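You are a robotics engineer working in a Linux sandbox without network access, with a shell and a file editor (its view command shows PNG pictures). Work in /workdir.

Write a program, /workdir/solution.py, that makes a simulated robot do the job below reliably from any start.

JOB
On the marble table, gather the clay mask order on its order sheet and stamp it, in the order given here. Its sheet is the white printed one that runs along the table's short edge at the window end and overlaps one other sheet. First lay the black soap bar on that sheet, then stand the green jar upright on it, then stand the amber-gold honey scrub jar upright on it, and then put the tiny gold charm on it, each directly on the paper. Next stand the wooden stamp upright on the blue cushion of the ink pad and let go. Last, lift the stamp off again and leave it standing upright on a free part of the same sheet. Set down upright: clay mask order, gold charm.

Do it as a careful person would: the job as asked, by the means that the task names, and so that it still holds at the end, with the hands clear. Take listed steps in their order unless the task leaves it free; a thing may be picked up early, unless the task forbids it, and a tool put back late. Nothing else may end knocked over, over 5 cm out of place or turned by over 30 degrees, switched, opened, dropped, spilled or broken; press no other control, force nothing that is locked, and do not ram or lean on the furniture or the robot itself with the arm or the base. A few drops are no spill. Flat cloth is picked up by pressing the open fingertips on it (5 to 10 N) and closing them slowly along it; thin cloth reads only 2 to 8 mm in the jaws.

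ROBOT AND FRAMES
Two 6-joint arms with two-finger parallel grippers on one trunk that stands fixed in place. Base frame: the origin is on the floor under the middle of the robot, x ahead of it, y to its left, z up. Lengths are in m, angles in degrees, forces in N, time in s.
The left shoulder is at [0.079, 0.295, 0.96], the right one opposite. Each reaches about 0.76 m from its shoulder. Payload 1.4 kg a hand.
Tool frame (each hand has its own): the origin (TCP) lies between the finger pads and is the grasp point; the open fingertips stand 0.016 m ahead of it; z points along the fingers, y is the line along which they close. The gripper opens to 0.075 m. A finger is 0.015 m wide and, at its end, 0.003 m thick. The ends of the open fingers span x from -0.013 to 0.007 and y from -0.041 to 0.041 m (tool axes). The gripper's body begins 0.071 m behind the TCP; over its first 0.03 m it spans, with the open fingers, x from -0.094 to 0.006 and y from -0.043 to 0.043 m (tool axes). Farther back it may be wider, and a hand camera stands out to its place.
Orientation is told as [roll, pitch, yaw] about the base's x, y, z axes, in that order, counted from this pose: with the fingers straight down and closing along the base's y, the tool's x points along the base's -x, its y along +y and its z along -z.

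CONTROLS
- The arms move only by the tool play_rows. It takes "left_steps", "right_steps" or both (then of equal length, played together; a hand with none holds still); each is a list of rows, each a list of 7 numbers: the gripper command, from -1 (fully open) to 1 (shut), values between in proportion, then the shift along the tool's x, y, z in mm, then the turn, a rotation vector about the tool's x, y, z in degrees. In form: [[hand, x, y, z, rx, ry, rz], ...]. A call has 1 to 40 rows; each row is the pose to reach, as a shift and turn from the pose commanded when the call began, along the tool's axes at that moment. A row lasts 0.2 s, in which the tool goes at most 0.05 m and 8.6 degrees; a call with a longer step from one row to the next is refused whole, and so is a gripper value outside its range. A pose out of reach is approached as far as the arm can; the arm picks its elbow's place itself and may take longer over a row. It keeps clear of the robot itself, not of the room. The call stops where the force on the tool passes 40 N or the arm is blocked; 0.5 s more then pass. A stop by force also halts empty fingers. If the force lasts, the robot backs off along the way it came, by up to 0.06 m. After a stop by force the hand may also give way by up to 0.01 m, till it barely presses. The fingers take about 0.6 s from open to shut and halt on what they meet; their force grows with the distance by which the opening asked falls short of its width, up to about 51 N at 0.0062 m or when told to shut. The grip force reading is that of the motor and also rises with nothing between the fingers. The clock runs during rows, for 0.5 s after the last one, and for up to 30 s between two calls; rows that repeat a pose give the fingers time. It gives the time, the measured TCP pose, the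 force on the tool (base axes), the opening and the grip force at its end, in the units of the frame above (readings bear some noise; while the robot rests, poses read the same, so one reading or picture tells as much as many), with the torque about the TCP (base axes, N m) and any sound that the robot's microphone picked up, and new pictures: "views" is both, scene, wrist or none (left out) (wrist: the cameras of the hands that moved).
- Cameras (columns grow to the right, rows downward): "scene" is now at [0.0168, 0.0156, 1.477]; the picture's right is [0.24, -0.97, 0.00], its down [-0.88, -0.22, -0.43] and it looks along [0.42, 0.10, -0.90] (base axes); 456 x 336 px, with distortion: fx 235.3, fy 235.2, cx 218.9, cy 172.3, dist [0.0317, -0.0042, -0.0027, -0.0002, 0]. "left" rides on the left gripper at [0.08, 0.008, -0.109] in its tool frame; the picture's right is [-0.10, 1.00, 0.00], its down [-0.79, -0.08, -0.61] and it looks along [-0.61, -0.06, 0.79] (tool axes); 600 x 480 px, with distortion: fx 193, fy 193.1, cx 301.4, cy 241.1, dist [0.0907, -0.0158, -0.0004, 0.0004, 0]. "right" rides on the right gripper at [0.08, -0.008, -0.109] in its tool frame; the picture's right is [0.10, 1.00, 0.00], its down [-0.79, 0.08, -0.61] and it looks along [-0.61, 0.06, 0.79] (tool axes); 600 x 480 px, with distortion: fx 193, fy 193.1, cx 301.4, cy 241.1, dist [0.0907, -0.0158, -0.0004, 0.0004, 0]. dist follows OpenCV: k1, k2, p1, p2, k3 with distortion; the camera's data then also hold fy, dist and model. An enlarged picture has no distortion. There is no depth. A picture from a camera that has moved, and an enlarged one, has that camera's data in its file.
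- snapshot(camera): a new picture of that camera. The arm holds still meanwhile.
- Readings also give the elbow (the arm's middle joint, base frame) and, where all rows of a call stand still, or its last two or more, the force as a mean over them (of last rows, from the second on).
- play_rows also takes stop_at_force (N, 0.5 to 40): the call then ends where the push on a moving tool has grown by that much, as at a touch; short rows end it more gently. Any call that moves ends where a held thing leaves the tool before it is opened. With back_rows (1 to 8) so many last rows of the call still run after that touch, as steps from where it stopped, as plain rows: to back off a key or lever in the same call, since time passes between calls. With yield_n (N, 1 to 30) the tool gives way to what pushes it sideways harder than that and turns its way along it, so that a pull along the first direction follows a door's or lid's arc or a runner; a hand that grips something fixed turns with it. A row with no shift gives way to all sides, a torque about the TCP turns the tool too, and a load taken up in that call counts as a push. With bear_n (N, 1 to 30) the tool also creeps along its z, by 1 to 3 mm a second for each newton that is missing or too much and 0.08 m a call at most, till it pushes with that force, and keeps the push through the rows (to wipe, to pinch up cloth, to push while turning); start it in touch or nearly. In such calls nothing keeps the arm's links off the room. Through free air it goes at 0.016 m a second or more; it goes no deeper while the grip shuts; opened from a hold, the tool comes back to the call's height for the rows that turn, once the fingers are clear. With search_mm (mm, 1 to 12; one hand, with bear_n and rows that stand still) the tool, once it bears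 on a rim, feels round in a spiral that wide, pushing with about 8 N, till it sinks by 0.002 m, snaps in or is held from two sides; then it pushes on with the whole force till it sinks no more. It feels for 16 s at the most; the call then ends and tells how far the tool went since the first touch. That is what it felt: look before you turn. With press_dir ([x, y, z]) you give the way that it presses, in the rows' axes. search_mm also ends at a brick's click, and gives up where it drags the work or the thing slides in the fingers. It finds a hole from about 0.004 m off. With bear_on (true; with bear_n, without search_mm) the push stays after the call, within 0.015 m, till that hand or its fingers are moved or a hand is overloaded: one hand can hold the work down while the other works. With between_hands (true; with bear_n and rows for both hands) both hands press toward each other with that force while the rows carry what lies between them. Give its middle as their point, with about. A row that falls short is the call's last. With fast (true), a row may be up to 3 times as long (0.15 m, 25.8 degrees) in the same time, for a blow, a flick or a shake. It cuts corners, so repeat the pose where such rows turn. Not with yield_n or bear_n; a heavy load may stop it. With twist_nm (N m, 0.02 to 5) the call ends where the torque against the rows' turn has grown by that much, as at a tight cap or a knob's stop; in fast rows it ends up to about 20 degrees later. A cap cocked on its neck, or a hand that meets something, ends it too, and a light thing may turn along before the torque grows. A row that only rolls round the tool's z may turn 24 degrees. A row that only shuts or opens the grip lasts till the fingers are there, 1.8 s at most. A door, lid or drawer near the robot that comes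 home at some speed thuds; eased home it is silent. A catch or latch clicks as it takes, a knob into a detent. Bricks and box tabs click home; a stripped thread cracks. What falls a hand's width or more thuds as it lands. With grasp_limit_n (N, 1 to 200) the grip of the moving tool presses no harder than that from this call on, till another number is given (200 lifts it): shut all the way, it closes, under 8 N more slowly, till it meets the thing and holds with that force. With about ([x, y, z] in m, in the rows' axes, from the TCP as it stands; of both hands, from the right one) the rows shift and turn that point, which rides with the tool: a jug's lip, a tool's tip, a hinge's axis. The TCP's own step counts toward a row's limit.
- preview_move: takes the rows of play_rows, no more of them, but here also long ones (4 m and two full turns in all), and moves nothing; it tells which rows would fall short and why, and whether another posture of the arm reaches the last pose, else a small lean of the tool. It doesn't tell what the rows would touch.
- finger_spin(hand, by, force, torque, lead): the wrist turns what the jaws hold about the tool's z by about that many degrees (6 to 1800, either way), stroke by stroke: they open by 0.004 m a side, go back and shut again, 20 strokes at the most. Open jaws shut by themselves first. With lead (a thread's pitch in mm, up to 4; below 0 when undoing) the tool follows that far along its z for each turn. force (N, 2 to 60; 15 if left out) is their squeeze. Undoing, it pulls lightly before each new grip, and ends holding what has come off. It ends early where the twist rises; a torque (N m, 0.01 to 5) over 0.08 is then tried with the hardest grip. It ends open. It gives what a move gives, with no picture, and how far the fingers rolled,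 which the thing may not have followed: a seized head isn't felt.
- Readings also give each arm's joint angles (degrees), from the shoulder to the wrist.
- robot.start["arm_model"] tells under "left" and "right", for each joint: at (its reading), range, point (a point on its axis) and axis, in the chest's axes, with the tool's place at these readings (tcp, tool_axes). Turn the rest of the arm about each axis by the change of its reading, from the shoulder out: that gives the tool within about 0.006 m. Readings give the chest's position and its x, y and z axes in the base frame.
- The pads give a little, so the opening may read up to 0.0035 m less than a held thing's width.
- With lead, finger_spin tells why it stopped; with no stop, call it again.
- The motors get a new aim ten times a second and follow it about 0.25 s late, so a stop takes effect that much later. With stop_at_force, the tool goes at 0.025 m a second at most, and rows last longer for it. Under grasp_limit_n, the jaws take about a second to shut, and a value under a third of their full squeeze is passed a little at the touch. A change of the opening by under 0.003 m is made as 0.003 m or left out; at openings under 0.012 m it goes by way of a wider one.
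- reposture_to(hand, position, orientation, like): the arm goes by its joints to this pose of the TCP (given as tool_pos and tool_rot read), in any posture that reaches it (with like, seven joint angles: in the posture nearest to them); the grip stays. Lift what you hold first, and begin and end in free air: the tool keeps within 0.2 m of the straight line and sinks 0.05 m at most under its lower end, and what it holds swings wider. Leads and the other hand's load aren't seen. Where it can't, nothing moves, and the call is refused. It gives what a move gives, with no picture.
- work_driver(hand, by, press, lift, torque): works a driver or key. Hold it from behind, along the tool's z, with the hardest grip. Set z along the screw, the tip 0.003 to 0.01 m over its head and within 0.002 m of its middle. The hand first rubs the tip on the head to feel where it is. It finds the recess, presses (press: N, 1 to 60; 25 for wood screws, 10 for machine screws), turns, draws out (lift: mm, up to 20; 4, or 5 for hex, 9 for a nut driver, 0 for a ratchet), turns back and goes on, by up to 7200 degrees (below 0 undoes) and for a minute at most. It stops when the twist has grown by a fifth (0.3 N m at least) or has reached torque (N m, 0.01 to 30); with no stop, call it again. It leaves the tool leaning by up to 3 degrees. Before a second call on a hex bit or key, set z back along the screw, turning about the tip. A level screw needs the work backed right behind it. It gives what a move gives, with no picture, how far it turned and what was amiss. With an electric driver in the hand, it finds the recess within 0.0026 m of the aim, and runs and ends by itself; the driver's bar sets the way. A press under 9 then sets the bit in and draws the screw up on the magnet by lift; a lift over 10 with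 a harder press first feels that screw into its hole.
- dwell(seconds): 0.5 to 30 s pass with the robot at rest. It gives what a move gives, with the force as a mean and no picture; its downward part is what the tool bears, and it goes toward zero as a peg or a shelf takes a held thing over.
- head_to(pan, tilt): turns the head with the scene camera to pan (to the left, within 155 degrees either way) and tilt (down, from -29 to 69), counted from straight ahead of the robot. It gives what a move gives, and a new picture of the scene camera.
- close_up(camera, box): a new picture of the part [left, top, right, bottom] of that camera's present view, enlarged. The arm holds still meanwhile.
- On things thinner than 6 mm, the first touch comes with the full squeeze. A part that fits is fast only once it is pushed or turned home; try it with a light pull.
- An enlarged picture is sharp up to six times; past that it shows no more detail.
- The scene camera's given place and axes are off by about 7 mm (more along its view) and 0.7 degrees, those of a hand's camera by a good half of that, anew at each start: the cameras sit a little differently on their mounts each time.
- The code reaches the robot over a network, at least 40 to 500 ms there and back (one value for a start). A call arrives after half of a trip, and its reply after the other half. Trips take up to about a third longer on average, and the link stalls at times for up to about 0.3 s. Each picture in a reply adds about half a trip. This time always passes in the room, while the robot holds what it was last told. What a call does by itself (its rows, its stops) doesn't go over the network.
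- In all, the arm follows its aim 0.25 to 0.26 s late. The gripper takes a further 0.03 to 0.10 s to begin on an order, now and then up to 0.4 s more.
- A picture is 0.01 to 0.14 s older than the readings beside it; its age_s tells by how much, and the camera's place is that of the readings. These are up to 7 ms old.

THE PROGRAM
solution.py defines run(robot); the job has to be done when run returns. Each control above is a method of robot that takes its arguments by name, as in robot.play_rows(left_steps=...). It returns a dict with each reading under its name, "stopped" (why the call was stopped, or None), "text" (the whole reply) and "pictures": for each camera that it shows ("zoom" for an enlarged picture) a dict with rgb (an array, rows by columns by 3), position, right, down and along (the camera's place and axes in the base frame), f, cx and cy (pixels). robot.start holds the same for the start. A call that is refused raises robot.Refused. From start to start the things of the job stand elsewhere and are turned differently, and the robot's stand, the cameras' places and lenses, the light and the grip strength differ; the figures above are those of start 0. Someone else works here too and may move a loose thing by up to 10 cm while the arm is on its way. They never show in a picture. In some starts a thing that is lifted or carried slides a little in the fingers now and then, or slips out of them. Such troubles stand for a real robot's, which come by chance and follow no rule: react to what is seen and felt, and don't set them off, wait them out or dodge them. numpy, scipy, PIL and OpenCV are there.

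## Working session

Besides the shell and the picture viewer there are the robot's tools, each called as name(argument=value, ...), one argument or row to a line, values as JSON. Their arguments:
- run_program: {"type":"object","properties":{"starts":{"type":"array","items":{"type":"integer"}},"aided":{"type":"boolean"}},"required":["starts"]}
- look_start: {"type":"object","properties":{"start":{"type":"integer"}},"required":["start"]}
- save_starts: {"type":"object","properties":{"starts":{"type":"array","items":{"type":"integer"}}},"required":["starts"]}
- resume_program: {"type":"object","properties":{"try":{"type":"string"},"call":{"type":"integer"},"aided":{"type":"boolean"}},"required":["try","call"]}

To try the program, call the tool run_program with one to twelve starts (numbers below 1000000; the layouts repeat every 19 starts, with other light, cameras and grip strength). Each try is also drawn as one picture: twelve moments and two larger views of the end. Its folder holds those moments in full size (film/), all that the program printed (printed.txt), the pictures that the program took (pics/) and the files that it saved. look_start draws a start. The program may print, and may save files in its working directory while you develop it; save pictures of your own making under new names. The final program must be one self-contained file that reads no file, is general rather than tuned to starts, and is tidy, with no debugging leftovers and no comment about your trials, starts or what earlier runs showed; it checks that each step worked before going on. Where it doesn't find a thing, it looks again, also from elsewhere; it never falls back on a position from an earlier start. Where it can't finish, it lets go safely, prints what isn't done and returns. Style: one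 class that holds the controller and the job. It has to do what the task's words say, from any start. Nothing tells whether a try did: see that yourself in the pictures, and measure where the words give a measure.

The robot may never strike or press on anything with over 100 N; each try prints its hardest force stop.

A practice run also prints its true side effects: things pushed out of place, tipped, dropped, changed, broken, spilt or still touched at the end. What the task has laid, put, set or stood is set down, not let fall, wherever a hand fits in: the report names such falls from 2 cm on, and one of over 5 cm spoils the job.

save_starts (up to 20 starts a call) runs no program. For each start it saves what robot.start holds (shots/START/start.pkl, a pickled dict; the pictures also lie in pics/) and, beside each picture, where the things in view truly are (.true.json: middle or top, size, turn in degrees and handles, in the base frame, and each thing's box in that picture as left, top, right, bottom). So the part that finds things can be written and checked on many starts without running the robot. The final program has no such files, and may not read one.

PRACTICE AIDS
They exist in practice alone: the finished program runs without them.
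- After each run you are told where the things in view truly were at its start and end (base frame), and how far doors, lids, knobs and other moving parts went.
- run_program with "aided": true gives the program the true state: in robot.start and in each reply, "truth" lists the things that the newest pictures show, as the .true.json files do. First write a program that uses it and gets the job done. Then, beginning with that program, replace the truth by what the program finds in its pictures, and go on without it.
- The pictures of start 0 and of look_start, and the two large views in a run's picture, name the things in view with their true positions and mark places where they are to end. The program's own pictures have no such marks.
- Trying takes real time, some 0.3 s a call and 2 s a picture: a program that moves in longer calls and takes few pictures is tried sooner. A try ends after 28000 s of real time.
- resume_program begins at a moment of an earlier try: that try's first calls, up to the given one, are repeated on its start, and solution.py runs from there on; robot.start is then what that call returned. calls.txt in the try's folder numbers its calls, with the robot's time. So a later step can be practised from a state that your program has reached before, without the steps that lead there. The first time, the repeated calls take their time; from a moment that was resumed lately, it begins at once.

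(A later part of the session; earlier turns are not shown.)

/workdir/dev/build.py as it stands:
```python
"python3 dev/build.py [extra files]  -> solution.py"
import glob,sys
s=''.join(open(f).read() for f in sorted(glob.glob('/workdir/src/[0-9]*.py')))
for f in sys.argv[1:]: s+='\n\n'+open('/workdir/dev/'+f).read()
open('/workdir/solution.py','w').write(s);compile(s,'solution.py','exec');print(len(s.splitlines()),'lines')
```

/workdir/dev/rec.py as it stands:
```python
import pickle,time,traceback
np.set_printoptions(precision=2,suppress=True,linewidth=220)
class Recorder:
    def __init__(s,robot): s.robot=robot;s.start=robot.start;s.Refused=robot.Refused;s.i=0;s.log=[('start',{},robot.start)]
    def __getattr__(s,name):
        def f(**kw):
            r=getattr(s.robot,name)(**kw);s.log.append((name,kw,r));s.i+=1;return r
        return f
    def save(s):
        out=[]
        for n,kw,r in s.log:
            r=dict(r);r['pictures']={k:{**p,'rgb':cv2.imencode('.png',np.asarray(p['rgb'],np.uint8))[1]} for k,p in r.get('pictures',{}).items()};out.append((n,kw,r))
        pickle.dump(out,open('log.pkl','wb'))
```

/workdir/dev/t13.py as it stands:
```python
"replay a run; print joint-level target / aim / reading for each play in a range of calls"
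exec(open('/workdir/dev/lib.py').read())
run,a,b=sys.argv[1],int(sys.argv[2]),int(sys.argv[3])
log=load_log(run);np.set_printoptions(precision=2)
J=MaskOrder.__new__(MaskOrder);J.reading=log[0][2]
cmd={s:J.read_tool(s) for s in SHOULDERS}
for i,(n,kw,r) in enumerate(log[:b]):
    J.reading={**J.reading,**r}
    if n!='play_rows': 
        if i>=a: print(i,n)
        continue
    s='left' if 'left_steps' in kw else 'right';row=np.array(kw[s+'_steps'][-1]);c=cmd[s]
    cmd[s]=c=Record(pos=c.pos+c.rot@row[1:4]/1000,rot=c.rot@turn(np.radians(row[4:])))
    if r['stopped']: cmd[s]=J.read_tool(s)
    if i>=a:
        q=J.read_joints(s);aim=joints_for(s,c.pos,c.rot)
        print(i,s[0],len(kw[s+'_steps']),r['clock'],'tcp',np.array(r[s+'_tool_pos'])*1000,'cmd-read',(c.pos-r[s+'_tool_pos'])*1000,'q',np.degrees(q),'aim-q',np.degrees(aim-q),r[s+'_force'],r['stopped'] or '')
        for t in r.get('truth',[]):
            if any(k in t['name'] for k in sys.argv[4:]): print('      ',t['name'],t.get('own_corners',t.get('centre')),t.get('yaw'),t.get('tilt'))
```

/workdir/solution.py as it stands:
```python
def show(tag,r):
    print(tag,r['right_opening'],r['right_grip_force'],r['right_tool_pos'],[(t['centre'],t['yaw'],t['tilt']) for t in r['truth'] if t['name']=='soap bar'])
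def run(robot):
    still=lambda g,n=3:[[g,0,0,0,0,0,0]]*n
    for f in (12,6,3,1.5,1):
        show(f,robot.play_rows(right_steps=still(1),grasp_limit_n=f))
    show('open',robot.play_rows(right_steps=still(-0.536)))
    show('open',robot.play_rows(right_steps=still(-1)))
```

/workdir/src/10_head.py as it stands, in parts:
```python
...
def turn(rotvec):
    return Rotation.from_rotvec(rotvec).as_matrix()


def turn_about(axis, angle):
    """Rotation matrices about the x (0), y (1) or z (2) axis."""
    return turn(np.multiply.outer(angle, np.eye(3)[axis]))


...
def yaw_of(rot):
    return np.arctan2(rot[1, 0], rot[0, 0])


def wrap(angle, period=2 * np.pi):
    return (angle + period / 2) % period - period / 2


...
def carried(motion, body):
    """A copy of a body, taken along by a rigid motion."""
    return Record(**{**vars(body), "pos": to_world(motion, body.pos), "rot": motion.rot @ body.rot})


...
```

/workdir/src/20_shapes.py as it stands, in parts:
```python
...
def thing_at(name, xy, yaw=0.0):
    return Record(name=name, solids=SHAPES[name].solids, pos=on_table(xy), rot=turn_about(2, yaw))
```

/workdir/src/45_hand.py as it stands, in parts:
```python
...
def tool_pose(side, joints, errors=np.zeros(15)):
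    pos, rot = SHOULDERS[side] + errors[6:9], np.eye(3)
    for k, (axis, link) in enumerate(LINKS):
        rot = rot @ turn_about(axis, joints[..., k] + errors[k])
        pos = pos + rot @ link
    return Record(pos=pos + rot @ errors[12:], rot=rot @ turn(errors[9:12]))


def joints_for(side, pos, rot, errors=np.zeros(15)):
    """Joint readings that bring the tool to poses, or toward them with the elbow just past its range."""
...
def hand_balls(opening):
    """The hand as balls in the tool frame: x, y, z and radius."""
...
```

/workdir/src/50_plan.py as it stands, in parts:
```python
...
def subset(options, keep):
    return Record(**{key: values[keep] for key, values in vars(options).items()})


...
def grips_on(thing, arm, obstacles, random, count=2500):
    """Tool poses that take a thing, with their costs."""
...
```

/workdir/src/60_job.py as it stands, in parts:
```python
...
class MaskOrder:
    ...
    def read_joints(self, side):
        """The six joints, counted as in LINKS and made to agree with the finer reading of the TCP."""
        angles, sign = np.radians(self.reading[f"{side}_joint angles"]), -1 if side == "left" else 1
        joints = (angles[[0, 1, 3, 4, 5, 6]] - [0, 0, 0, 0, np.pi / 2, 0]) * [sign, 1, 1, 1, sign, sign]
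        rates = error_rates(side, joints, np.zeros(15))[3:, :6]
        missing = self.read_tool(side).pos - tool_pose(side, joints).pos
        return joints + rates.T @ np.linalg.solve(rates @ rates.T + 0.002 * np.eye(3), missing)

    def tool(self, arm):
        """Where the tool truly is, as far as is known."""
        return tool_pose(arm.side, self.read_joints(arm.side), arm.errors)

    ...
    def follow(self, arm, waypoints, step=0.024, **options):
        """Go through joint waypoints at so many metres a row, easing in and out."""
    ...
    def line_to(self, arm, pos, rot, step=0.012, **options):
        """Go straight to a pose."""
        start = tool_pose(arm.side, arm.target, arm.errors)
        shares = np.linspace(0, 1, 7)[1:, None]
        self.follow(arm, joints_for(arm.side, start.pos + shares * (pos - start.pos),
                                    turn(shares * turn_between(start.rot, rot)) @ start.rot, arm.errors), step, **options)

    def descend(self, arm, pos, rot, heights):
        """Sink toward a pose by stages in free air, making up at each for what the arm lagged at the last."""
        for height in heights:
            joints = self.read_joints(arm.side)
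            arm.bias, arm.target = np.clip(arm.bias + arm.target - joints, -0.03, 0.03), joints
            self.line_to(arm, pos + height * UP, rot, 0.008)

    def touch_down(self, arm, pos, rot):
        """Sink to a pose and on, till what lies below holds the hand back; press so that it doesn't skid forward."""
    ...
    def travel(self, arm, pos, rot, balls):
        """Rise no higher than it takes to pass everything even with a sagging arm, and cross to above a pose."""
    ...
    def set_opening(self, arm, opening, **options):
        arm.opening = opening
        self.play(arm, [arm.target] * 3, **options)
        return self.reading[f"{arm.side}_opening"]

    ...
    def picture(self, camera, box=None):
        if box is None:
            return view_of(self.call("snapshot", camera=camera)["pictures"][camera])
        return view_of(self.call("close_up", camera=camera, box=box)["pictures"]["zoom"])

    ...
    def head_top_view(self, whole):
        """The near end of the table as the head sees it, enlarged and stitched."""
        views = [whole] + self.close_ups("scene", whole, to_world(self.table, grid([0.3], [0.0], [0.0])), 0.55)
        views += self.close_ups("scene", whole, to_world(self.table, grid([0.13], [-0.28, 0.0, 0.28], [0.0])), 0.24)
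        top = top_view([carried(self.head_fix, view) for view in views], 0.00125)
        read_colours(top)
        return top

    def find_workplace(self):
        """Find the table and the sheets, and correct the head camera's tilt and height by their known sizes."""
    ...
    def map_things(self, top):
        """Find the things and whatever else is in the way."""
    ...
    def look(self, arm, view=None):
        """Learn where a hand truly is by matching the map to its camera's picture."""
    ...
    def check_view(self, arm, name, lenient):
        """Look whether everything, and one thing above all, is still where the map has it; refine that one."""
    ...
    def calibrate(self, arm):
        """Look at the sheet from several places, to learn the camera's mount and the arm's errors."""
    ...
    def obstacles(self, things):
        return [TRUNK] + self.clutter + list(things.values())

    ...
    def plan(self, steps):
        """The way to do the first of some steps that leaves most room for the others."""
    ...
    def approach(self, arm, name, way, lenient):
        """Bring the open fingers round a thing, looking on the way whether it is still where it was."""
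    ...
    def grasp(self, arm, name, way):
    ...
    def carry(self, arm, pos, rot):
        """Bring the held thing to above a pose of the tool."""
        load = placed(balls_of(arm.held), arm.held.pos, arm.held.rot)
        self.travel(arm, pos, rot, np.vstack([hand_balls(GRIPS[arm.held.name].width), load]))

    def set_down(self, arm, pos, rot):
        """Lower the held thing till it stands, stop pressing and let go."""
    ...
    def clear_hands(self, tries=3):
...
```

resume_program(
  try="018_start32",
  call=36,
  aided=true,
)

```text
start 32: the program ran to its end; ended at 113 s after 7 calls; force stops 0; side effects: none; picture: runs/020_start32/film.png
truly, at the start (base frame, m): soap bar middle [0.638, -0.256, 0.772], turned -93.0 degrees; clay mask order sheet middle [0.563, 0.021, 0.76], its own corners [[0.536, 0.201, 0.76], [0.385, 0.055, 0.76], [0.591, -0.159, 0.76], [0.742, -0.013, 0.76]], 100% lying open; clay mask jar middle [0.46, -0.092, 0.784], turned -135.0 degrees; scrub jar middle [0.396, -0.028, 0.786], turned -135.0 degrees; small gold charm middle [0.542, -0.151, 0.769], turned 60.0 degrees; rubber stamp middle [0.432, 0.158, 0.798], turned -120.0 degrees; ink pad top [0.32, 0.086, 0.774], turned 50.0 degrees; ink pad middle [0.292, 0.109, 0.768], turned 50.0 degrees; jar lid middle [0.396, -0.028, 0.809], turned -135.0 degrees; jar lid middle [0.456, 0.336, 0.807], turned -120.0 degrees; jar lid middle [0.46, -0.092, 0.805], turned -135.0 degrees; cream jar middle [0.456, 0.336, 0.785], turned -120.0 degrees
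truly, at the end (base frame, m): soap bar middle [0.597, -0.078, 0.772], turned -130.0 degrees; clay mask order sheet middle [0.56, 0.017, 0.76], its own corners [[0.538, 0.198, 0.76], [0.383, 0.057, 0.76], [0.582, -0.163, 0.76], [0.738, -0.022, 0.76]], 100% lying open; clay mask jar middle [0.46, -0.092, 0.784], turned -135.0 degrees; scrub jar middle [0.396, -0.028, 0.786], turned -135.0 degrees; small gold charm middle [0.542, -0.151, 0.769], turned 60.0 degrees; rubber stamp middle [0.432, 0.158, 0.798], turned -120.0 degrees; ink pad top [0.32, 0.086, 0.774], turned 50.0 degrees; jar lid middle [0.46, -0.092, 0.805], turned -135.0 degrees; jar lid middle [0.396, -0.028, 0.809], turned -135.0 degrees; bath salts order sheet middle [0.715, 0.09, 0.76], its own corners [[0.68, -0.089, 0.76], [0.894, 0.117, 0.76], [0.749, 0.268, 0.76], [0.535, 0.062, 0.76]], 100% lying open; packed mailer middle [0.855, -0.196, 0.782], turned -135.0 degrees; jar lid middle [0.456, 0.336, 0.807], turned -120.0 degrees; ink pad middle [0.292, 0.109, 0.768], turned 50.0 degrees; cream jar middle [0.456, 0.336, 0.785], turned -120.0 degrees; placemat middle [0.692, 0.329, 0.762], its own corners [[0.608, 0.551, 0.762], [0.544, 0.325, 0.762], [0.62, 0.102, 0.763], [0.817, 0.323, 0.762]], 100% lying open; packed mailer middle [1.004, 0.054, 0.803], turned -135.0 degrees
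12 0.0551 11.6 [0.5937, -0.0729, 0.8063] [([0.598, -0.078, 0.772], -129.0, 0)]
6 0.0551 6.5 [0.5935, -0.0729, 0.806] [([0.598, -0.078, 0.772], -129.0, 0)]
3 0.0551 6.5 [0.5934, -0.073, 0.806] [([0.598, -0.078, 0.772], -129.0, 0)]
1.5 0.0551 5.6 [0.5935, -0.0728, 0.8053] [([0.598, -0.078, 0.775], -130.0, 2)]
1 0.0551 5.3 [0.5921, -0.0727, 0.804] [([0.597, -0.078, 0.774], -130.0, 2)]
open 0.058 0.1 [0.5925, -0.0726, 0.8042] [([0.597, -0.078, 0.772], -130.0, 0)]
open 0.0751 0.1 [0.5924, -0.0725, 0.8042] [([0.597, -0.078, 0.772], -130.0, 0)]
```

```bash
cd /workdir && cat > dev/x_soap.py <<'EOF'
VARIANTS=['air','press']
class Debug(Debug):
    def soap(s):
        t=[t for t in s.reading['truth'] if t['name']=='soap bar'][0];return np.array(t['centre']),t['yaw'],t['tilt']
    def work(s):
        s.clear_hands();s.map_things(s.find_workplace())
        s.calibrate(s.arms[1]);s.arms=s.arms[1:];arm=s.arms[0];rng=np.random.default_rng(1);n=0;out={v:[] for v in VARIANTS}
        try:
          while n<40:
            way=s.plan(STEPS[:1]);s.approach(arm,'soap',way,False);s.grasp(arm,'soap',way);s.carry(arm,way.pos,way.rot);s.look(arm);held=arm.held
            for k in range(12):
                v=VARIANTS[n//2%len(VARIANTS)];n+=1
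                rot=turn(rng.normal(0,0.02,3))@way.rot
                s.descend(arm,way.pos,rot,[0.02])
                pos=s.tool(arm).pos+np.append(way.place[:2]+rng.normal(0,0.004,2),0.772)-s.soap()[0]
                if v=='air':
                    s.descend(arm,pos,rot,[0.012,0.005]);arm.held=None
                    before=s.soap();s.set_opening(arm,0.075)
                else:
                    s.touch_down(arm,pos,rot);arm.target=s.read_joints(arm.side);s.set_opening(arm,0.0);arm.held=None
                    before=s.soap();s.set_opening(arm,0.075)
                after=s.soap();d=np.linalg.norm((after[0]-before[0])[:2])*1000
                out[v].append(f"{before[0][2]*1000-772:.0f}/{before[2]}>{d:.0f}"+(f"T{after[2]}" if after[2]>3 else ''))
                s.things['soap']=thing_at('soap',way.place,way.yaw)
                if d>7 or after[2]>3: break
                s.descend(arm,pos,way.rot,[0.001]);s.set_opening(arm,0.0,grasp_limit_n=25);s.things.pop('soap');arm.held=held
            if arm.held: s.set_down(arm,pos,way.rot)
            if 20<after[2]<160: break
            s.clear_hands();s.map_things(s.head_top_view(s.picture('scene')))
        except Exception as e: print(repr(e))
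        for v in out: print(v,' '.join(out[v]))
        s.done=list(STEPS)
EOF
python3 dev/build.py rec.py dbg.py x_soap.py
```

```text
1452 lines
```

run_program(
  starts=[33,32,29],
  aided=true,
)

```text
start 33: the program ran to its end; ended at 161 s after 82 calls; force stops 1, the hardest at 40 N; side effects: none; picture: runs/021_start33/film.png
truly, at the start (base frame, m): soap bar middle [0.69, -0.313, 0.772], turned 134.0 degrees; clay mask order sheet middle [0.599, -0.014, 0.76], its own corners [[0.571, 0.165, 0.76], [0.42, 0.02, 0.76], [0.626, -0.194, 0.76], [0.777, -0.048, 0.76]], 100% lying open; clay mask jar middle [0.495, -0.127, 0.784], turned -135.0 degrees; scrub jar middle [0.431, -0.064, 0.786], turned -135.0 degrees; rubber stamp middle [0.416, 0.25, 0.798], turned 125.0 degrees; ink pad top [0.244, 0.153, 0.774], turned -105.0 degrees; ink pad middle [0.279, 0.144, 0.768], turned -105.0 degrees; jar lid middle [0.431, -0.064, 0.809], turned -135.0 degrees; jar lid middle [0.491, 0.301, 0.807], turned -120.0 degrees; cream jar middle [0.491, 0.301, 0.785], turned -120.0 degrees; jar lid middle [0.495, -0.127, 0.805], turned -135.0 degrees
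truly, at the end (base frame, m): soap bar middle [0.633, -0.103, 0.772], turned 163.0 degrees; clay mask order sheet middle [0.599, -0.012, 0.76], its own corners [[0.567, 0.167, 0.76], [0.419, 0.017, 0.76], [0.63, -0.191, 0.76], [0.778, -0.042, 0.76]], 100% lying open; clay mask jar middle [0.495, -0.127, 0.784], turned -135.0 degrees; scrub jar middle [0.431, -0.064, 0.786], turned -135.0 degrees; small gold charm middle [0.701, -0.18, 0.769], turned 96.0 degrees; rubber stamp middle [0.416, 0.25, 0.798], turned 125.0 degrees; ink pad top [0.244, 0.153, 0.774], turned -105.0 degrees; jar lid middle [0.495, -0.127, 0.805], turned -135.0 degrees; jar lid middle [0.431, -0.064, 0.809], turned -135.0 degrees; bath salts order sheet middle [0.749, 0.054, 0.76], its own corners [[0.714, -0.125, 0.76], [0.929, 0.08, 0.76], [0.784, 0.232, 0.76], [0.569, 0.028, 0.76]], 100% lying open; packed mailer middle [0.89, -0.231, 0.782], turned -135.0 degrees; jar lid middle [0.491, 0.301, 0.807], turned -120.0 degrees; cream jar middle [0.491, 0.301, 0.785], turned -120.0 degrees; placemat middle [0.727, 0.293, 0.762], its own corners [[0.643, 0.516, 0.762], [0.579, 0.289, 0.762], [0.655, 0.067, 0.763], [0.852, 0.288, 0.762]], 100% lying open; ink pad middle [0.279, 0.144, 0.768], turned -105.0 degrees; packed mailer middle [1.039, 0.019, 0.803], turned -135.0 degrees
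RuntimeError('the right arm stopped: stopped in row 5 (right hand): the force on the tool passed its limit at 40 N (the readings are from after the stop); the commanded pose is now the measured one')
air 2/1>1 4/1>0 0/0>0 0/0>0
press 2/1>3 0/0>0 0/0>0

start 32: the program ran to its end; ended at 262 s after 116 calls; force stops 0; side effects: none; picture: runs/021_start32/film.png
truly, at the start (base frame, m): soap bar middle [0.638, -0.256, 0.772], turned -93.0 degrees; clay mask order sheet middle [0.563, 0.021, 0.76], its own corners [[0.536, 0.201, 0.76], [0.385, 0.055, 0.76], [0.591, -0.159, 0.76], [0.742, -0.013, 0.76]], 100% lying open; clay mask jar middle [0.46, -0.092, 0.784], turned -135.0 degrees; scrub jar middle [0.396, -0.028, 0.786], turned -135.0 degrees; small gold charm middle [0.542, -0.151, 0.769], turned 60.0 degrees; rubber stamp middle [0.432, 0.158, 0.798], turned -120.0 degrees; ink pad top [0.32, 0.086, 0.774], turned 50.0 degrees; ink pad middle [0.292, 0.109, 0.768], turned 50.0 degrees; jar lid middle [0.396, -0.028, 0.809], turned -135.0 degrees; jar lid middle [0.456, 0.336, 0.807], turned -120.0 degrees; jar lid middle [0.46, -0.092, 0.805], turned -135.0 degrees; cream jar middle [0.456, 0.336, 0.785], turned -120.0 degrees
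truly, at the end (base frame, m): soap bar middle [0.484, 0.046, 0.772], turned -149.0 degrees; clay mask order sheet middle [0.592, -0.004, 0.76], its own corners [[0.552, 0.173, 0.76], [0.412, 0.017, 0.76], [0.632, -0.181, 0.76], [0.773, -0.025, 0.76]], 100% lying open; clay mask jar middle [0.46, -0.092, 0.784], turned -135.0 degrees; scrub jar middle [0.396, -0.028, 0.786], turned -135.0 degrees; small gold charm middle [0.542, -0.151, 0.769], turned 60.0 degrees; rubber stamp middle [0.432, 0.158, 0.798], turned -120.0 degrees; ink pad top [0.32, 0.086, 0.774], turned 50.0 degrees; jar lid middle [0.396, -0.028, 0.809], turned -135.0 degrees; jar lid middle [0.46, -0.092, 0.805], turned -135.0 degrees; ink pad middle [0.292, 0.109, 0.768], turned 50.0 degrees; bath salts order sheet middle [0.719, 0.089, 0.76], its own corners [[0.693, -0.091, 0.76], [0.898, 0.124, 0.76], [0.746, 0.269, 0.76], [0.541, 0.053, 0.76]], 100% lying open; jar lid middle [0.456, 0.336, 0.807], turned -120.0 degrees; cream jar middle [0.456, 0.336, 0.785], turned -120.0 degrees; placemat middle [0.692, 0.329, 0.762], its own corners [[0.608, 0.551, 0.762], [0.544, 0.325, 0.762], [0.62, 0.102, 0.763], [0.817, 0.323, 0.762]], 100% lying open
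RuntimeError('the soap is not where it was')
air 7/2>1 0/0>0 7/0>0 5/3>0
press 0/0>33 2/2>1 2/2>5 0/1>13

start 29: the program ran to its end; ended at 882 s after 467 calls; force stops 0; side effects: soap bar tipped; picture: runs/021_start29/film.png
truly, at the start (base frame, m): soap bar middle [0.676, -0.276, 0.772], turned -176.0 degrees; clay mask order sheet middle [0.563, 0.021, 0.76], its own corners [[0.536, 0.201, 0.76], [0.385, 0.055, 0.76], [0.591, -0.159, 0.76], [0.742, -0.013, 0.76]], 100% lying open; clay mask jar middle [0.46, -0.092, 0.784], turned -135.0 degrees; scrub jar middle [0.396, -0.028, 0.786], turned -135.0 degrees; rubber stamp middle [0.46, 0.199, 0.798], turned -129.0 degrees; ink pad top [0.268, 0.114, 0.774], turned -98.0 degrees; ink pad middle [0.304, 0.109, 0.768], turned -98.0 degrees; jar lid middle [0.396, -0.028, 0.809], turned -135.0 degrees; jar lid middle [0.46, -0.092, 0.805], turned -135.0 degrees; jar lid middle [0.456, 0.336, 0.807], turned -120.0 degrees; cream jar middle [0.456, 0.336, 0.785], turned -120.0 degrees
truly, at the end (base frame, m): soap bar middle [0.47, 0.109, 0.772], turned -145.0 degrees; clay mask order sheet middle [0.554, 0.04, 0.76], its own corners [[0.548, 0.222, 0.76], [0.38, 0.095, 0.76], [0.561, -0.141, 0.76], [0.728, -0.014, 0.76]], 100% lying open; clay mask jar middle [0.46, -0.092, 0.784], turned -135.0 degrees; scrub jar middle [0.396, -0.028, 0.786], turned -135.0 degrees; rubber stamp middle [0.46, 0.199, 0.798], turned -129.0 degrees; ink pad top [0.268, 0.114, 0.774], turned -98.0 degrees; jar lid middle [0.396, -0.028, 0.809], turned -135.0 degrees; jar lid middle [0.46, -0.092, 0.805], turned -135.0 degrees; ink pad middle [0.304, 0.109, 0.768], turned -98.0 degrees; jar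 lid middle [0.456, 0.336, 0.807], turned -120.0 degrees; cream jar middle [0.456, 0.336, 0.785], turned -120.0 degrees; bath salts order sheet middle [0.712, 0.094, 0.76], its own corners [[0.673, -0.083, 0.76], [0.893, 0.116, 0.76], [0.752, 0.272, 0.76], [0.532, 0.072, 0.76]], 100% lying open; placemat middle [0.692, 0.329, 0.762], its own corners [[0.608, 0.551, 0.762], [0.544, 0.325, 0.762], [0.62, 0.102, 0.763], [0.817, 0.323, 0.762]], 100% lying open
RuntimeError('the soap is not where it was')
air 7/1>1 4/1>0 0/0>0 0/0>0 0/0>0 0/0>0 6/1>77T180 9/180>0T180 9/178>1T180 1/179>0T180 7/179>1T180 0/180>1T180 4/178>5T180
press 1/1>1 0/0>4 0/0>1 0/0>0 0/0>0 0/0>0 2/177>8T180 1/178>0T180 1/179>1T180 2/178>0T180 1/179>1T180 1/179>0T180
```

```bash
cd /workdir; python3 dev/t13.py 021_start33 74 83 soap | cut -c1-230; sed -e "s/way=s.plan(STEPS\[:1\]);/way=s.plan(STEPS[:1]);way.pos,way.rot,way.place,way.yaw=way.grip_pos,way.grip_rot,s.things['soap'].pos,yaw_of(s.things['soap'].rot);/" -e "s/rng.normal(0,0.004,2)/rng.normal(0,0.001,2)/" dev/x_soap.py > dev/x_soap2.py; python3 dev/build.py rec.py dbg.py x_soap2.py
```

```text
74 r 4 145.6 tcp [635.3 -93.5 793.7] cmd-read [-1.81  1.19  1.92] q [27.42 72.16 40.62 37.15 39.71 46.79] aim-q [ 0.21 -0.44  0.42  0.26  0.18  0.34] [9.8, 5.1, -1.4] 
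       soap bar [0.624, -0.102, 0.772] 153.0 0
75 r 3 146.9 tcp [635.5 -94.7 793.7] cmd-read [1.22 1.71 8.08] q [27.32 72.36 40.18 37.6  39.8  47.  ] aim-q [ 0.18 -1.03  0.61 -0.4   0.4   0.23] [4.3, 2.5, -0.9] 
       soap bar [0.624, -0.102, 0.772] 153.0 0
76 r 3 148.5 tcp [636.7 -95.  796.5] cmd-read [0.02 2.01 5.28] q [27.37 71.76 41.11 36.63 40.32 46.99] aim-q [ 0.13 -0.43 -0.32  0.57 -0.12  0.23] [1.6, 0.5, -0.5] 
       soap bar [0.624, -0.102, 0.772] 153.0 0
77 r 4 150.0 tcp [637.8 -97.2 803.6] cmd-read [-1.42 -1.41  3.45] q [27.19 76.06 30.19 45.15 40.18 44.81] aim-q [-0.04 -1.71  2.66 -0.83  0.02 -0.38] [8.3, 5.3, -1.1] 
       soap bar [0.624, -0.102, 0.772] 153.0 0
78 r 3 154.6 tcp [635.1 -98.5 803.7] cmd-read [ 1.3  -0.1   3.39] q [27.21 74.57 33.12 43.94 40.21 44.69] aim-q [-0.05 -0.22 -0.26  0.38 -0.   -0.26] [-5.2, -3.9, -1.0] 
       soap bar [0.624, -0.102, 0.772] 153.0 0
79 r 4 156.0 tcp [ 628.  -105.8  795. ] cmd-read [ 1.71 -0.76  4.63] q [26.9  71.12 41.87 39.46 40.59 46.81] aim-q [-0.1  -0.13 -0.66  0.52  0.19  0.24] [-1.5, -0.4, 0.3] 
       soap bar [0.628, -0.104, 0.772] 152.0 0
80 r 5 157.7 tcp [626.2 -97.5 810.8] cmd-read [ 1.13  1.64 11.  ] q [27.73 71.44 37.51 44.08 40.88 47.81] aim-q [ 0.23 -1.27  0.48 -0.1   0.63  0.35] [5.4, 3.3, -2.1] 
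       soap bar [0.628, -0.104, 0.772] 152.0 0
81 r 3 158.9 tcp [622.5 -99.  802.8] cmd-read [0.66 1.48 5.26] q [27.81 70.04 42.17 40.9  41.11 48.1 ] aim-q [ 0.3  -0.47  0.13 -0.16  0.83  0.16] [6.4, 3.4, -1.4] 
       soap bar [0.628, -0.104, 0.772] 152.0 0
82 r 5 160.5 tcp [ 625.5 -100.5  803.5] cmd-read [ -7.02   0.48 -21.74] q [27.98 70.56 41.69 40.31 42.91 48.3 ] aim-q [ 0.13  1.45  1.25 -0.81 -0.97 -0.04] [-2.5, -1.1, 0.9] stopped in row 5 (right hand): the force on the tool pas
       soap bar [0.633, -0.103, 0.772] 163.0 0
1452 lines
```

run_program(
  starts=[37,29],
  aided=true,
)

```text
start 37: the program ran to its end; ended at 237 s after 122 calls; force stops 0; side effects: none; picture: runs/022_start37/film.png
truly, at the start (base frame, m): soap bar middle [0.528, -0.204, 0.772], turned -104.0 degrees; clay mask order sheet middle [0.663, 0.016, 0.76], its own corners [[0.771, 0.163, 0.76], [0.561, 0.167, 0.76], [0.555, -0.13, 0.76], [0.765, -0.134, 0.76]], 100% lying open; clay mask jar middle [0.51, 0.01, 0.784], turned 180.0 degrees; scrub jar middle [0.51, 0.1, 0.786], turned 180.0 degrees; small gold charm middle [0.546, -0.103, 0.769], turned -133.0 degrees; rubber stamp middle [0.661, 0.315, 0.798], turned 21.0 degrees; ink pad top [0.5, 0.292, 0.774], turned -89.0 degrees; jar lid middle [0.51, 0.1, 0.809], turned 180.0 degrees; ink pad middle [0.536, 0.293, 0.768], turned -89.0 degrees; jar lid middle [0.51, 0.01, 0.805], turned 180.0 degrees
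truly, at the end (base frame, m): soap bar middle [0.545, -0.206, 0.772], turned -107.0 degrees; clay mask order sheet middle [0.663, 0.016, 0.76], its own corners [[0.771, 0.163, 0.76], [0.561, 0.167, 0.76], [0.555, -0.13, 0.76], [0.765, -0.134, 0.76]], 100% lying open; clay mask jar middle [0.51, 0.01, 0.784], turned 180.0 degrees; scrub jar middle [0.51, 0.1, 0.786], turned 180.0 degrees; small gold charm middle [0.546, -0.103, 0.769], turned -133.0 degrees; rubber stamp middle [0.661, 0.315, 0.798], turned 21.0 degrees; ink pad top [0.5, 0.292, 0.774], turned -89.0 degrees; jar lid middle [0.51, 0.01, 0.805], turned 180.0 degrees; packed mailer middle [0.716, -0.344, 0.782], turned 180.0 degrees; jar lid middle [0.51, 0.1, 0.809], turned 180.0 degrees; bath salts order sheet middle [0.819, -0.042, 0.76], its own corners [[0.668, -0.144, 0.76], [0.965, -0.15, 0.76], [0.969, 0.06, 0.76], [0.672, 0.066, 0.76]], 100% lying open; ink pad middle [0.536, 0.293, 0.768], turned -89.0 degrees
RuntimeError('the soap is not where it was')
air 7/1>1 10/0>2 5/0>1 9/2>2 0/0>0 0/0>0
press 0/0>0 1/2>1 0/0>1 0/0>0 0/0>0 0/0>19

start 29: the program ran to its end; ended at 314 s after 171 calls; force stops 0; side effects: none; picture: runs/022_start29/film.png
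truly, at the start (base frame, m): soap bar middle [0.676, -0.276, 0.772], turned -176.0 degrees; clay mask order sheet middle [0.563, 0.021, 0.76], its own corners [[0.536, 0.201, 0.76], [0.385, 0.055, 0.76], [0.591, -0.159, 0.76], [0.742, -0.013, 0.76]], 100% lying open; clay mask jar middle [0.46, -0.092, 0.784], turned -135.0 degrees; scrub jar middle [0.396, -0.028, 0.786], turned -135.0 degrees; rubber stamp middle [0.46, 0.199, 0.798], turned -129.0 degrees; ink pad top [0.268, 0.114, 0.774], turned -98.0 degrees; ink pad middle [0.304, 0.109, 0.768], turned -98.0 degrees; jar lid middle [0.396, -0.028, 0.809], turned -135.0 degrees; jar lid middle [0.46, -0.092, 0.805], turned -135.0 degrees; jar lid middle [0.456, 0.336, 0.807], turned -120.0 degrees; cream jar middle [0.456, 0.336, 0.785], turned -120.0 degrees
truly, at the end (base frame, m): soap bar middle [0.677, -0.183, 0.772], turned 180.0 degrees; clay mask order sheet middle [0.563, 0.021, 0.76], its own corners [[0.536, 0.201, 0.76], [0.385, 0.055, 0.76], [0.591, -0.159, 0.76], [0.742, -0.013, 0.76]], 100% lying open; clay mask jar middle [0.46, -0.092, 0.784], turned -135.0 degrees; scrub jar middle [0.396, -0.028, 0.786], turned -135.0 degrees; rubber stamp middle [0.46, 0.199, 0.798], turned -129.0 degrees; ink pad top [0.268, 0.114, 0.774], turned -98.0 degrees; packed mailer middle [0.855, -0.196, 0.782], turned -135.0 degrees; jar lid middle [0.46, -0.092, 0.805], turned -135.0 degrees; jar lid middle [0.456, 0.336, 0.807], turned -120.0 degrees; bath salts order sheet middle [0.715, 0.09, 0.76], its own corners [[0.68, -0.089, 0.76], [0.894, 0.117, 0.76], [0.749, 0.268, 0.76], [0.535, 0.062, 0.76]], 100% lying open; jar lid middle [0.396, -0.028, 0.809], turned -135.0 degrees; cream jar middle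 [0.456, 0.336, 0.785], turned -120.0 degrees; ink pad middle [0.304, 0.109, 0.768], turned -98.0 degrees
RuntimeError('the soap is not where it was')
air 12/1>3 9/1>1 0/0>0 0/0>0 0/0>0 0/0>0 3/0>1 0/1>0
press 1/1>0 0/0>2 0/0>0 0/0>0 0/0>0 0/0>14 0/0>19
```

```bash
cd /workdir && cat > dev/x_soap.py <<'EOF'
VARIANTS=['press','near','air','marble']
CYCLES=20
class Debug(Debug):
    def true(s,n='soap bar'):
        t=[t for t in s.reading['truth'] if t['name']==n][0];return np.array(t['centre']),t.get('yaw'),t.get('tilt'),np.array(t.get('own_corners',0))
    def variant(s,v,arm,pos,rot):
        if v in('press','marble'):
            s.touch_down(arm,pos,rot);arm.target=s.read_joints(arm.side);s.set_opening(arm,0.0)
        else:
            s.descend(arm,pos,rot,[0.02,0.012])
            for _ in range(6):
                gap=s.true()[0][2]-0.772-(0.004 if v=='air' else 0.0015)
                if gap<0.0011: break
                s.line_to(arm,tool_pose(arm.side,arm.target,arm.errors).pos-UP*max(0.6*gap,0.001),rot,0.004)
    def work(s):
        s.clear_hands();s.map_things(s.find_workplace())
        s.calibrate(s.arms[1]);s.arms=s.arms[1:];arm=s.arms[0];rng=np.random.default_rng(int(s.things['soap'].pos[0]*1e6));out={v:[] for v in VARIANTS};home=None
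        for n in range(CYCLES):
          v=VARIANTS[n%len(VARIANTS)]
          try:
            way=s.plan(STEPS[:1]);so=s.things['soap']
            home=home or Record(pos=way.grip_pos,rot=way.grip_rot)
            s.approach(arm,'soap',way,False);s.grasp(arm,'soap',way)
            pos,rot=(home.pos-[0.005,0,0],home.rot) if v=='marble' else (way.pos+np.append(rng.uniform(-0.012,0.012,2),0),way.rot)
            pos=pos.copy();pos[2]=way.pos[2]
            if v=='marble':
                d=wrap(np.arctan2(rot[1,1],rot[0,1])-np.arctan2(way.rot[1,1],way.rot[0,1]));rot=turn_about(2,d)@way.rot
            s.carry(arm,pos,rot);s.look(arm);sheet=s.true('clay mask order sheet')[3]
            s.variant(v,arm,pos,rot)
            before=s.true();th=carried(s.tool(arm),arm.held);th.pos[2]=TABLE_Z;th.rot=turn_about(2,yaw_of(th.rot));s.things['soap'],arm.held=th,None
            s.set_opening(arm,0.075)
            after=s.true();d=np.linalg.norm((after[0]-before[0])[:2])*1000;ds=np.abs(s.true('clay mask order sheet')[3]-sheet).max()*1000
            out[v].append(f"{before[0][2]*1000-772:.0f}/{min(before[2],180-before[2])}>{d:.0f}"+(f"T{after[2]}" if abs(after[2]-before[2])>10 else '')+(f"s{ds:.0f}" if ds>2 else ''))
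            if 20<after[2]<160: break
            if d>5 or ds>2: s.clear_hands();s.map_things(s.head_top_view(s.picture('scene')))
          except RuntimeError as e: print(e);s.clear_hands();s.map_things(s.head_top_view(s.picture('scene')))
          except Exception as e: print(repr(e));break
        for v in out: print(v,' '.join(out[v]))
        s.done=list(STEPS)
def run(robot):
    J=Debug(Recorder(robot));J.run()
EOF
python3 dev/build.py rec.py dbg.py x_soap.py
```

```text
1461 lines
```

run_program(
  starts=[37,29,22,28],
  aided=true,
)

```text
start 37: the program ran to its end; ended at 327 s after 178 calls; force stops 0; side effects: soap bar tipped; soap bar is still touched; picture: runs/023_start37/film.png
truly, at the start (base frame, m): soap bar middle [0.528, -0.204, 0.772], turned -104.0 degrees; clay mask order sheet middle [0.663, 0.016, 0.76], its own corners [[0.771, 0.163, 0.76], [0.561, 0.167, 0.76], [0.555, -0.13, 0.76], [0.765, -0.134, 0.76]], 100% lying open; clay mask jar middle [0.51, 0.01, 0.784], turned 180.0 degrees; scrub jar middle [0.51, 0.1, 0.786], turned 180.0 degrees; small gold charm middle [0.546, -0.103, 0.769], turned -133.0 degrees; rubber stamp middle [0.661, 0.315, 0.798], turned 21.0 degrees; ink pad top [0.5, 0.292, 0.774], turned -89.0 degrees; jar lid middle [0.51, 0.1, 0.809], turned 180.0 degrees; ink pad middle [0.536, 0.293, 0.768], turned -89.0 degrees; jar lid middle [0.51, 0.01, 0.805], turned 180.0 degrees
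truly, at the end (base frame, m): soap bar middle [0.595, -0.028, 0.807], turned 68.0 degrees; clay mask order sheet middle [0.665, 0.015, 0.76], its own corners [[0.775, 0.16, 0.76], [0.565, 0.168, 0.76], [0.554, -0.129, 0.76], [0.764, -0.137, 0.76]], 100% lying open; clay mask jar middle [0.51, 0.01, 0.784], turned 180.0 degrees; scrub jar middle [0.51, 0.1, 0.786], turned 180.0 degrees; small gold charm middle [0.546, -0.103, 0.769], turned -133.0 degrees; rubber stamp middle [0.661, 0.315, 0.798], turned 21.0 degrees; ink pad top [0.5, 0.292, 0.774], turned -89.0 degrees; jar lid middle [0.51, 0.01, 0.805], turned 180.0 degrees; jar lid middle [0.51, 0.1, 0.809], turned 180.0 degrees; bath salts order sheet middle [0.819, -0.042, 0.76], its own corners [[0.668, -0.144, 0.76], [0.965, -0.15, 0.76], [0.969, 0.06, 0.76], [0.672, 0.066, 0.76]], 100% lying open; ink pad middle [0.536, 0.293, 0.768], turned -89.0 degrees; packed mailer middle [0.716, -0.344, 0.782], turned 180.0 degrees; placemat middle [0.971, 0.143, 0.762], its own corners [[1.07, 0.359, 0.762], [0.864, 0.245, 0.762], [0.76, 0.034, 0.763], [1.056, 0.05, 0.762]], 100% lying open; cream jar middle [0.81, 0.315, 0.785], turned -165.0 degrees; jar lid middle [0.81, 0.315, 0.807], turned -165.0 degrees
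the soap is not where it was
the soap is not where it was
press 1/2>1 7/1>3s2
near 1/1>1 1/0>0 2/1>22T91
air 5/0>0
marble 0/0>0 0/0>0

start 29: the program ran to its end; ended at 547 s after 298 calls; force stops 0; side effects: soap bar tipped; picture: runs/023_start29/film.png
truly, at the start (base frame, m): soap bar middle [0.676, -0.276, 0.772], turned -176.0 degrees; clay mask order sheet middle [0.563, 0.021, 0.76], its own corners [[0.536, 0.201, 0.76], [0.385, 0.055, 0.76], [0.591, -0.159, 0.76], [0.742, -0.013, 0.76]], 100% lying open; clay mask jar middle [0.46, -0.092, 0.784], turned -135.0 degrees; scrub jar middle [0.396, -0.028, 0.786], turned -135.0 degrees; rubber stamp middle [0.46, 0.199, 0.798], turned -129.0 degrees; ink pad top [0.268, 0.114, 0.774], turned -98.0 degrees; ink pad middle [0.304, 0.109, 0.768], turned -98.0 degrees; jar lid middle [0.396, -0.028, 0.809], turned -135.0 degrees; jar lid middle [0.46, -0.092, 0.805], turned -135.0 degrees; jar lid middle [0.456, 0.336, 0.807], turned -120.0 degrees; cream jar middle [0.456, 0.336, 0.785], turned -120.0 degrees
truly, at the end (base frame, m): soap bar middle [0.532, 0.073, 0.788], turned 174.0 degrees; clay mask order sheet middle [0.552, 0.022, 0.76], its own corners [[0.525, 0.202, 0.76], [0.373, 0.057, 0.76], [0.578, -0.158, 0.76], [0.73, -0.013, 0.76]], 100% lying open; clay mask jar middle [0.46, -0.092, 0.784], turned -135.0 degrees; scrub jar middle [0.396, -0.028, 0.786], turned -135.0 degrees; rubber stamp middle [0.46, 0.199, 0.798], turned -129.0 degrees; ink pad top [0.268, 0.114, 0.774], turned -98.0 degrees; jar lid middle [0.396, -0.028, 0.809], turned -135.0 degrees; jar lid middle [0.46, -0.092, 0.805], turned -135.0 degrees; ink pad middle [0.304, 0.109, 0.768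], turned -98.0 degrees; bath salts order sheet middle [0.716, 0.09, 0.76], its own corners [[0.682, -0.089, 0.76], [0.896, 0.117, 0.76], [0.75, 0.269, 0.76], [0.536, 0.062, 0.76]], 100% lying open; cream jar middle [0.456, 0.336, 0.785], turned -120.0 degrees; jar lid middle [0.456, 0.336, 0.807], turned -120.0 degrees; placemat middle [0.692, 0.329, 0.762], its own corners [[0.608, 0.551, 0.762], [0.544, 0.325, 0.762], [0.62, 0.102, 0.763], [0.817, 0.323, 0.762]], 100% lying open; packed mailer middle [0.855, -0.196, 0.782], turned -135.0 degrees
press 1/1>0 1/1>1s8 1/0>0s7 1/1>1s2
near 2/1>0 1/1>0 1/0>0 2/0>55T90
air 1/1>0s4 3/1>7 5/0>0
marble 2/1>0 0/0>0 5/2>1

start 22: the program ran to its end; ended at 331 s after 199 calls; force stops 0; side effects: soap bar tipped; soap bar was let fall 3 cm into its place; picture: runs/023_start22/film.png
truly, at the start (base frame, m): soap bar middle [0.72, -0.178, 0.772], turned 8.0 degrees; clay mask order sheet middle [0.634, 0.092, 0.76], its own corners [[0.607, 0.271, 0.76], [0.455, 0.126, 0.76], [0.662, -0.088, 0.76], [0.813, 0.058, 0.76]], 100% lying open; clay mask jar middle [0.53, -0.021, 0.784], turned -135.0 degrees; scrub jar middle [0.467, 0.042, 0.786], turned -135.0 degrees; rubber stamp middle [0.449, 0.303, 0.798], turned 62.0 degrees; ink pad top [0.371, 0.23, 0.774], turned -145.0 degrees; ink pad middle [0.392, 0.201, 0.768], turned -145.0 degrees; jar lid middle [0.467, 0.042, 0.809], turned -135.0 degrees; jar lid middle [0.53, -0.021, 0.805], turned -135.0 degrees; jar lid middle [0.527, 0.407, 0.807], turned -120.0 degrees; cream jar middle [0.527, 0.407, 0.785], turned -120.0 degrees
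truly, at the end (base frame, m): soap bar middle [0.579, 0.201, 0.781], turned 173.0 degrees; clay mask order sheet middle [0.633, 0.099, 0.76], its own corners [[0.592, 0.276, 0.76], [0.452, 0.119, 0.76], [0.674, -0.078, 0.76], [0.814, 0.079, 0.76]], 100% lying open; scrub jar middle [0.467, 0.042, 0.786], turned -135.0 degrees; rubber stamp middle [0.449, 0.303, 0.798], turned 62.0 degrees; ink pad top [0.371, 0.23, 0.774], turned -145.0 degrees; jar lid middle [0.467, 0.042, 0.809], turned -135.0 degrees; ink pad middle [0.392, 0.201, 0.768], turned -145.0 degrees; bath salts order sheet middle [0.785, 0.16, 0.76], its own corners [[0.751, -0.018, 0.76], [0.965, 0.188, 0.76], [0.819, 0.339, 0.76], [0.605, 0.133, 0.76]], 100% lying open; cream jar middle [0.527, 0.407, 0.785], turned -120.0 degrees; jar lid middle [0.527, 0.407, 0.807], turned -120.0 degrees; placemat middle [0.762, 0.399, 0.762], its own corners [[0.679, 0.622, 0.762], [0.615, 0.395, 0.762], [0.69, 0.173, 0.763], [0.887, 0.394, 0.762]], 100% lying open
press 3/1>0 8/1>1
near 0/0>0 0/0>1
air 3/0>0 3/1>75T136
marble 2/1>0

start 28: the program ran to its end; ended at 629 s after 398 calls; force stops 0; side effects: soap bar tipped; soap bar was let fall 2 cm into its place; picture: runs/023_start28/film.png
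truly, at the start (base frame, m): soap bar middle [0.656, -0.205, 0.772], turned 170.0 degrees; clay mask order sheet middle [0.563, 0.092, 0.76], its own corners [[0.536, 0.271, 0.76], [0.385, 0.126, 0.76], [0.591, -0.088, 0.76], [0.742, 0.058, 0.76]], 100% lying open; clay mask jar middle [0.46, -0.021, 0.784], turned -135.0 degrees; scrub jar middle [0.396, 0.042, 0.786], turned -135.0 degrees; small gold charm middle [0.555, -0.09, 0.769], turned 61.0 degrees; rubber stamp middle [0.367, 0.306, 0.798], turned 80.0 degrees; ink pad top [0.319, 0.156, 0.774], turned 57.0 degrees; jar lid middle [0.396, 0.042, 0.809], turned -135.0 degrees; ink pad middle [0.289, 0.176, 0.768], turned 57.0 degrees; jar lid middle [0.46, -0.021, 0.805], turned -135.0 degrees; jar lid middle [0.456, 0.407, 0.807], turned -120.0 degrees; cream jar middle [0.456, 0.407, 0.785], turned -120.0 degrees
truly, at the end (base frame, m): soap bar middle [0.581, -0.003, 0.772], turned -110.0 degrees; clay mask order sheet middle [0.547, 0.092, 0.76], its own corners [[0.533, 0.273, 0.76], [0.372, 0.139, 0.76], [0.562, -0.089, 0.76], [0.723, 0.045, 0.76]], 100% lying open; clay mask jar middle [0.46, -0.021, 0.784], turned -135.0 degrees; scrub jar middle [0.396, 0.042, 0.786], turned -135.0 degrees; rubber stamp middle [0.367, 0.306, 0.798], turned 80.0 degrees; ink pad top [0.319, 0.156, 0.774], turned 57.0 degrees; jar lid middle [0.456, 0.407, 0.807], turned -120.0 degrees; cream jar middle [0.456, 0.407, 0.785], turned -120.0 degrees; ink pad middle [0.289, 0.176, 0.768], turned 57.0 degrees
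the soap is not where it was
the soap is not where it was
press 1/1>0 2/2>0s2 4/1>4 1/1>0s7 1/0>0
near 1/1>0 1/1>0 1/1>0 2/1>0
air 3/1>58T180 4/1>4 5/0>0 5/0>0 5/0>4s6
marble 0/0>0 2/2>1 4/1>0 1/0>0
```

```bash
cd /workdir; cat > dev/x_soap.py <<'EOF'
VARIANTS=[(25,0.012),(6,0.012),(1,0.012),(1,0.02)]
CYCLES=36
class Debug(Debug):
    def true(s,n='soap bar'):
        t=[t for t in s.reading['truth'] if t['name']==n][0];return np.array(t['centre']),t.get('yaw'),t.get('tilt'),np.array(t.get('own_corners',0))
    def variant(s,v,arm,pos,rot):
        s.descend(arm,pos,rot,[0.014,0.007])
        down=-UP-0.9*rot[:,2]*[1,1,0]
        s.follow(arm,joints_for(arm.side,np.array([pos,pos+v[1]*down]),rot,arm.errors),0.004)
        if v[0]<25: s.set_opening(arm,0.0,grasp_limit_n=v[0])
        before=s.true()
        s.set_opening(arm,s.reading[arm.side+'_opening']+0.005)
        after=s.true()
        arm.target=s.read_joints(arm.side);s.set_opening(arm,0.075)
        return before,after
    def work(s):
        s.clear_hands();s.map_things(s.find_workplace())
        s.calibrate(s.arms[1]);s.arms=s.arms[1:];arm=s.arms[0];rng=np.random.default_rng(int(s.things['soap'].pos[0]*1e6));out={v:[] for v in VARIANTS}
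        for n in range(CYCLES):
          v=VARIANTS[(n+int(s.table.pos[0]*1e5))%len(VARIANTS)]
          try:
            if n==0: first=s.plan(STEPS[:1])
            so=s.things.pop('soap');g=grips_on(so,arm,s.obstacles(s.things),s.random,800);s.things['soap']=so;g=subset(g,g.cost.argmin())
            way=Record(grip_pos=g.pos,grip_rot=g.rot,yaw=first.yaw,rot=turn_about(2,wrap(first.yaw-g.yaw,np.pi))@g.rot);way.yaw=g.yaw+wrap(first.yaw-g.yaw,np.pi)
            if n==0: way=first
            if n==0: s.approach(arm,'soap',way,False)
            else:
                s.line_to(arm,way.grip_pos+0.035*UP,s.tool(arm).rot);s.line_to(arm,way.grip_pos+0.035*UP,way.grip_rot);s.check_view(arm,'soap',True)
                s.descend(arm,s.things['soap'].pos+way.grip_pos-so.pos,way.grip_rot,[0.02,0.009,0.001])
            s.grasp(arm,'soap',way);rot=way.rot
            pos=first.place+np.append(rng.uniform(-0.012,0.012,2),0)-rot@arm.held.pos
            s.carry(arm,pos,rot)
            if n==0: s.look(arm)
            sheet=s.true('clay mask order sheet')[3];held=arm.held;arm.held=None
            before,after=s.variant(v,arm,pos,rot)
            th=carried(s.tool(arm),held);th.pos[2]=TABLE_Z;th.rot=turn_about(2,yaw_of(th.rot));s.things['soap']=th
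            d=np.linalg.norm((after[0]-before[0])[:2])*1000;last=s.true();d2=np.linalg.norm((after[0]-last[0])[:2])*1000;ds=np.abs(s.true('clay mask order sheet')[3]-sheet).max()*1000
            out[v].append(f"{before[0][2]*1000-772:.0f}/{min(before[2],180-before[2])}>{d:.0f}"+(f"+{d2:.0f}" if d2>2 else '')+(f"T{last[2]}" if abs(last[2]-before[2])>10 else '')+(f"s{ds:.0f}" if ds>2 else ''))
            if 20<last[2]<160: break
            if d+d2>5 or ds>4: s.clear_hands();s.map_things(s.head_top_view(s.picture('scene')));s.travel(arm,pos+0.05*UP,rot,hand_balls(0.075))
          except RuntimeError as e: print(e);s.clear_hands();s.map_things(s.head_top_view(s.picture('scene')));s.travel(arm,first.pos+0.05*UP,first.rot,hand_balls(0.075))
          except Exception as e: print(repr(e));break
        for v in out: print(v,' '.join(out[v]))
        s.done=list(STEPS)
def run(robot):
    J=Debug(Recorder(robot));J.run()
EOF
python3 dev/build.py rec.py dbg.py x_soap.py
```

```text
1466 lines
```

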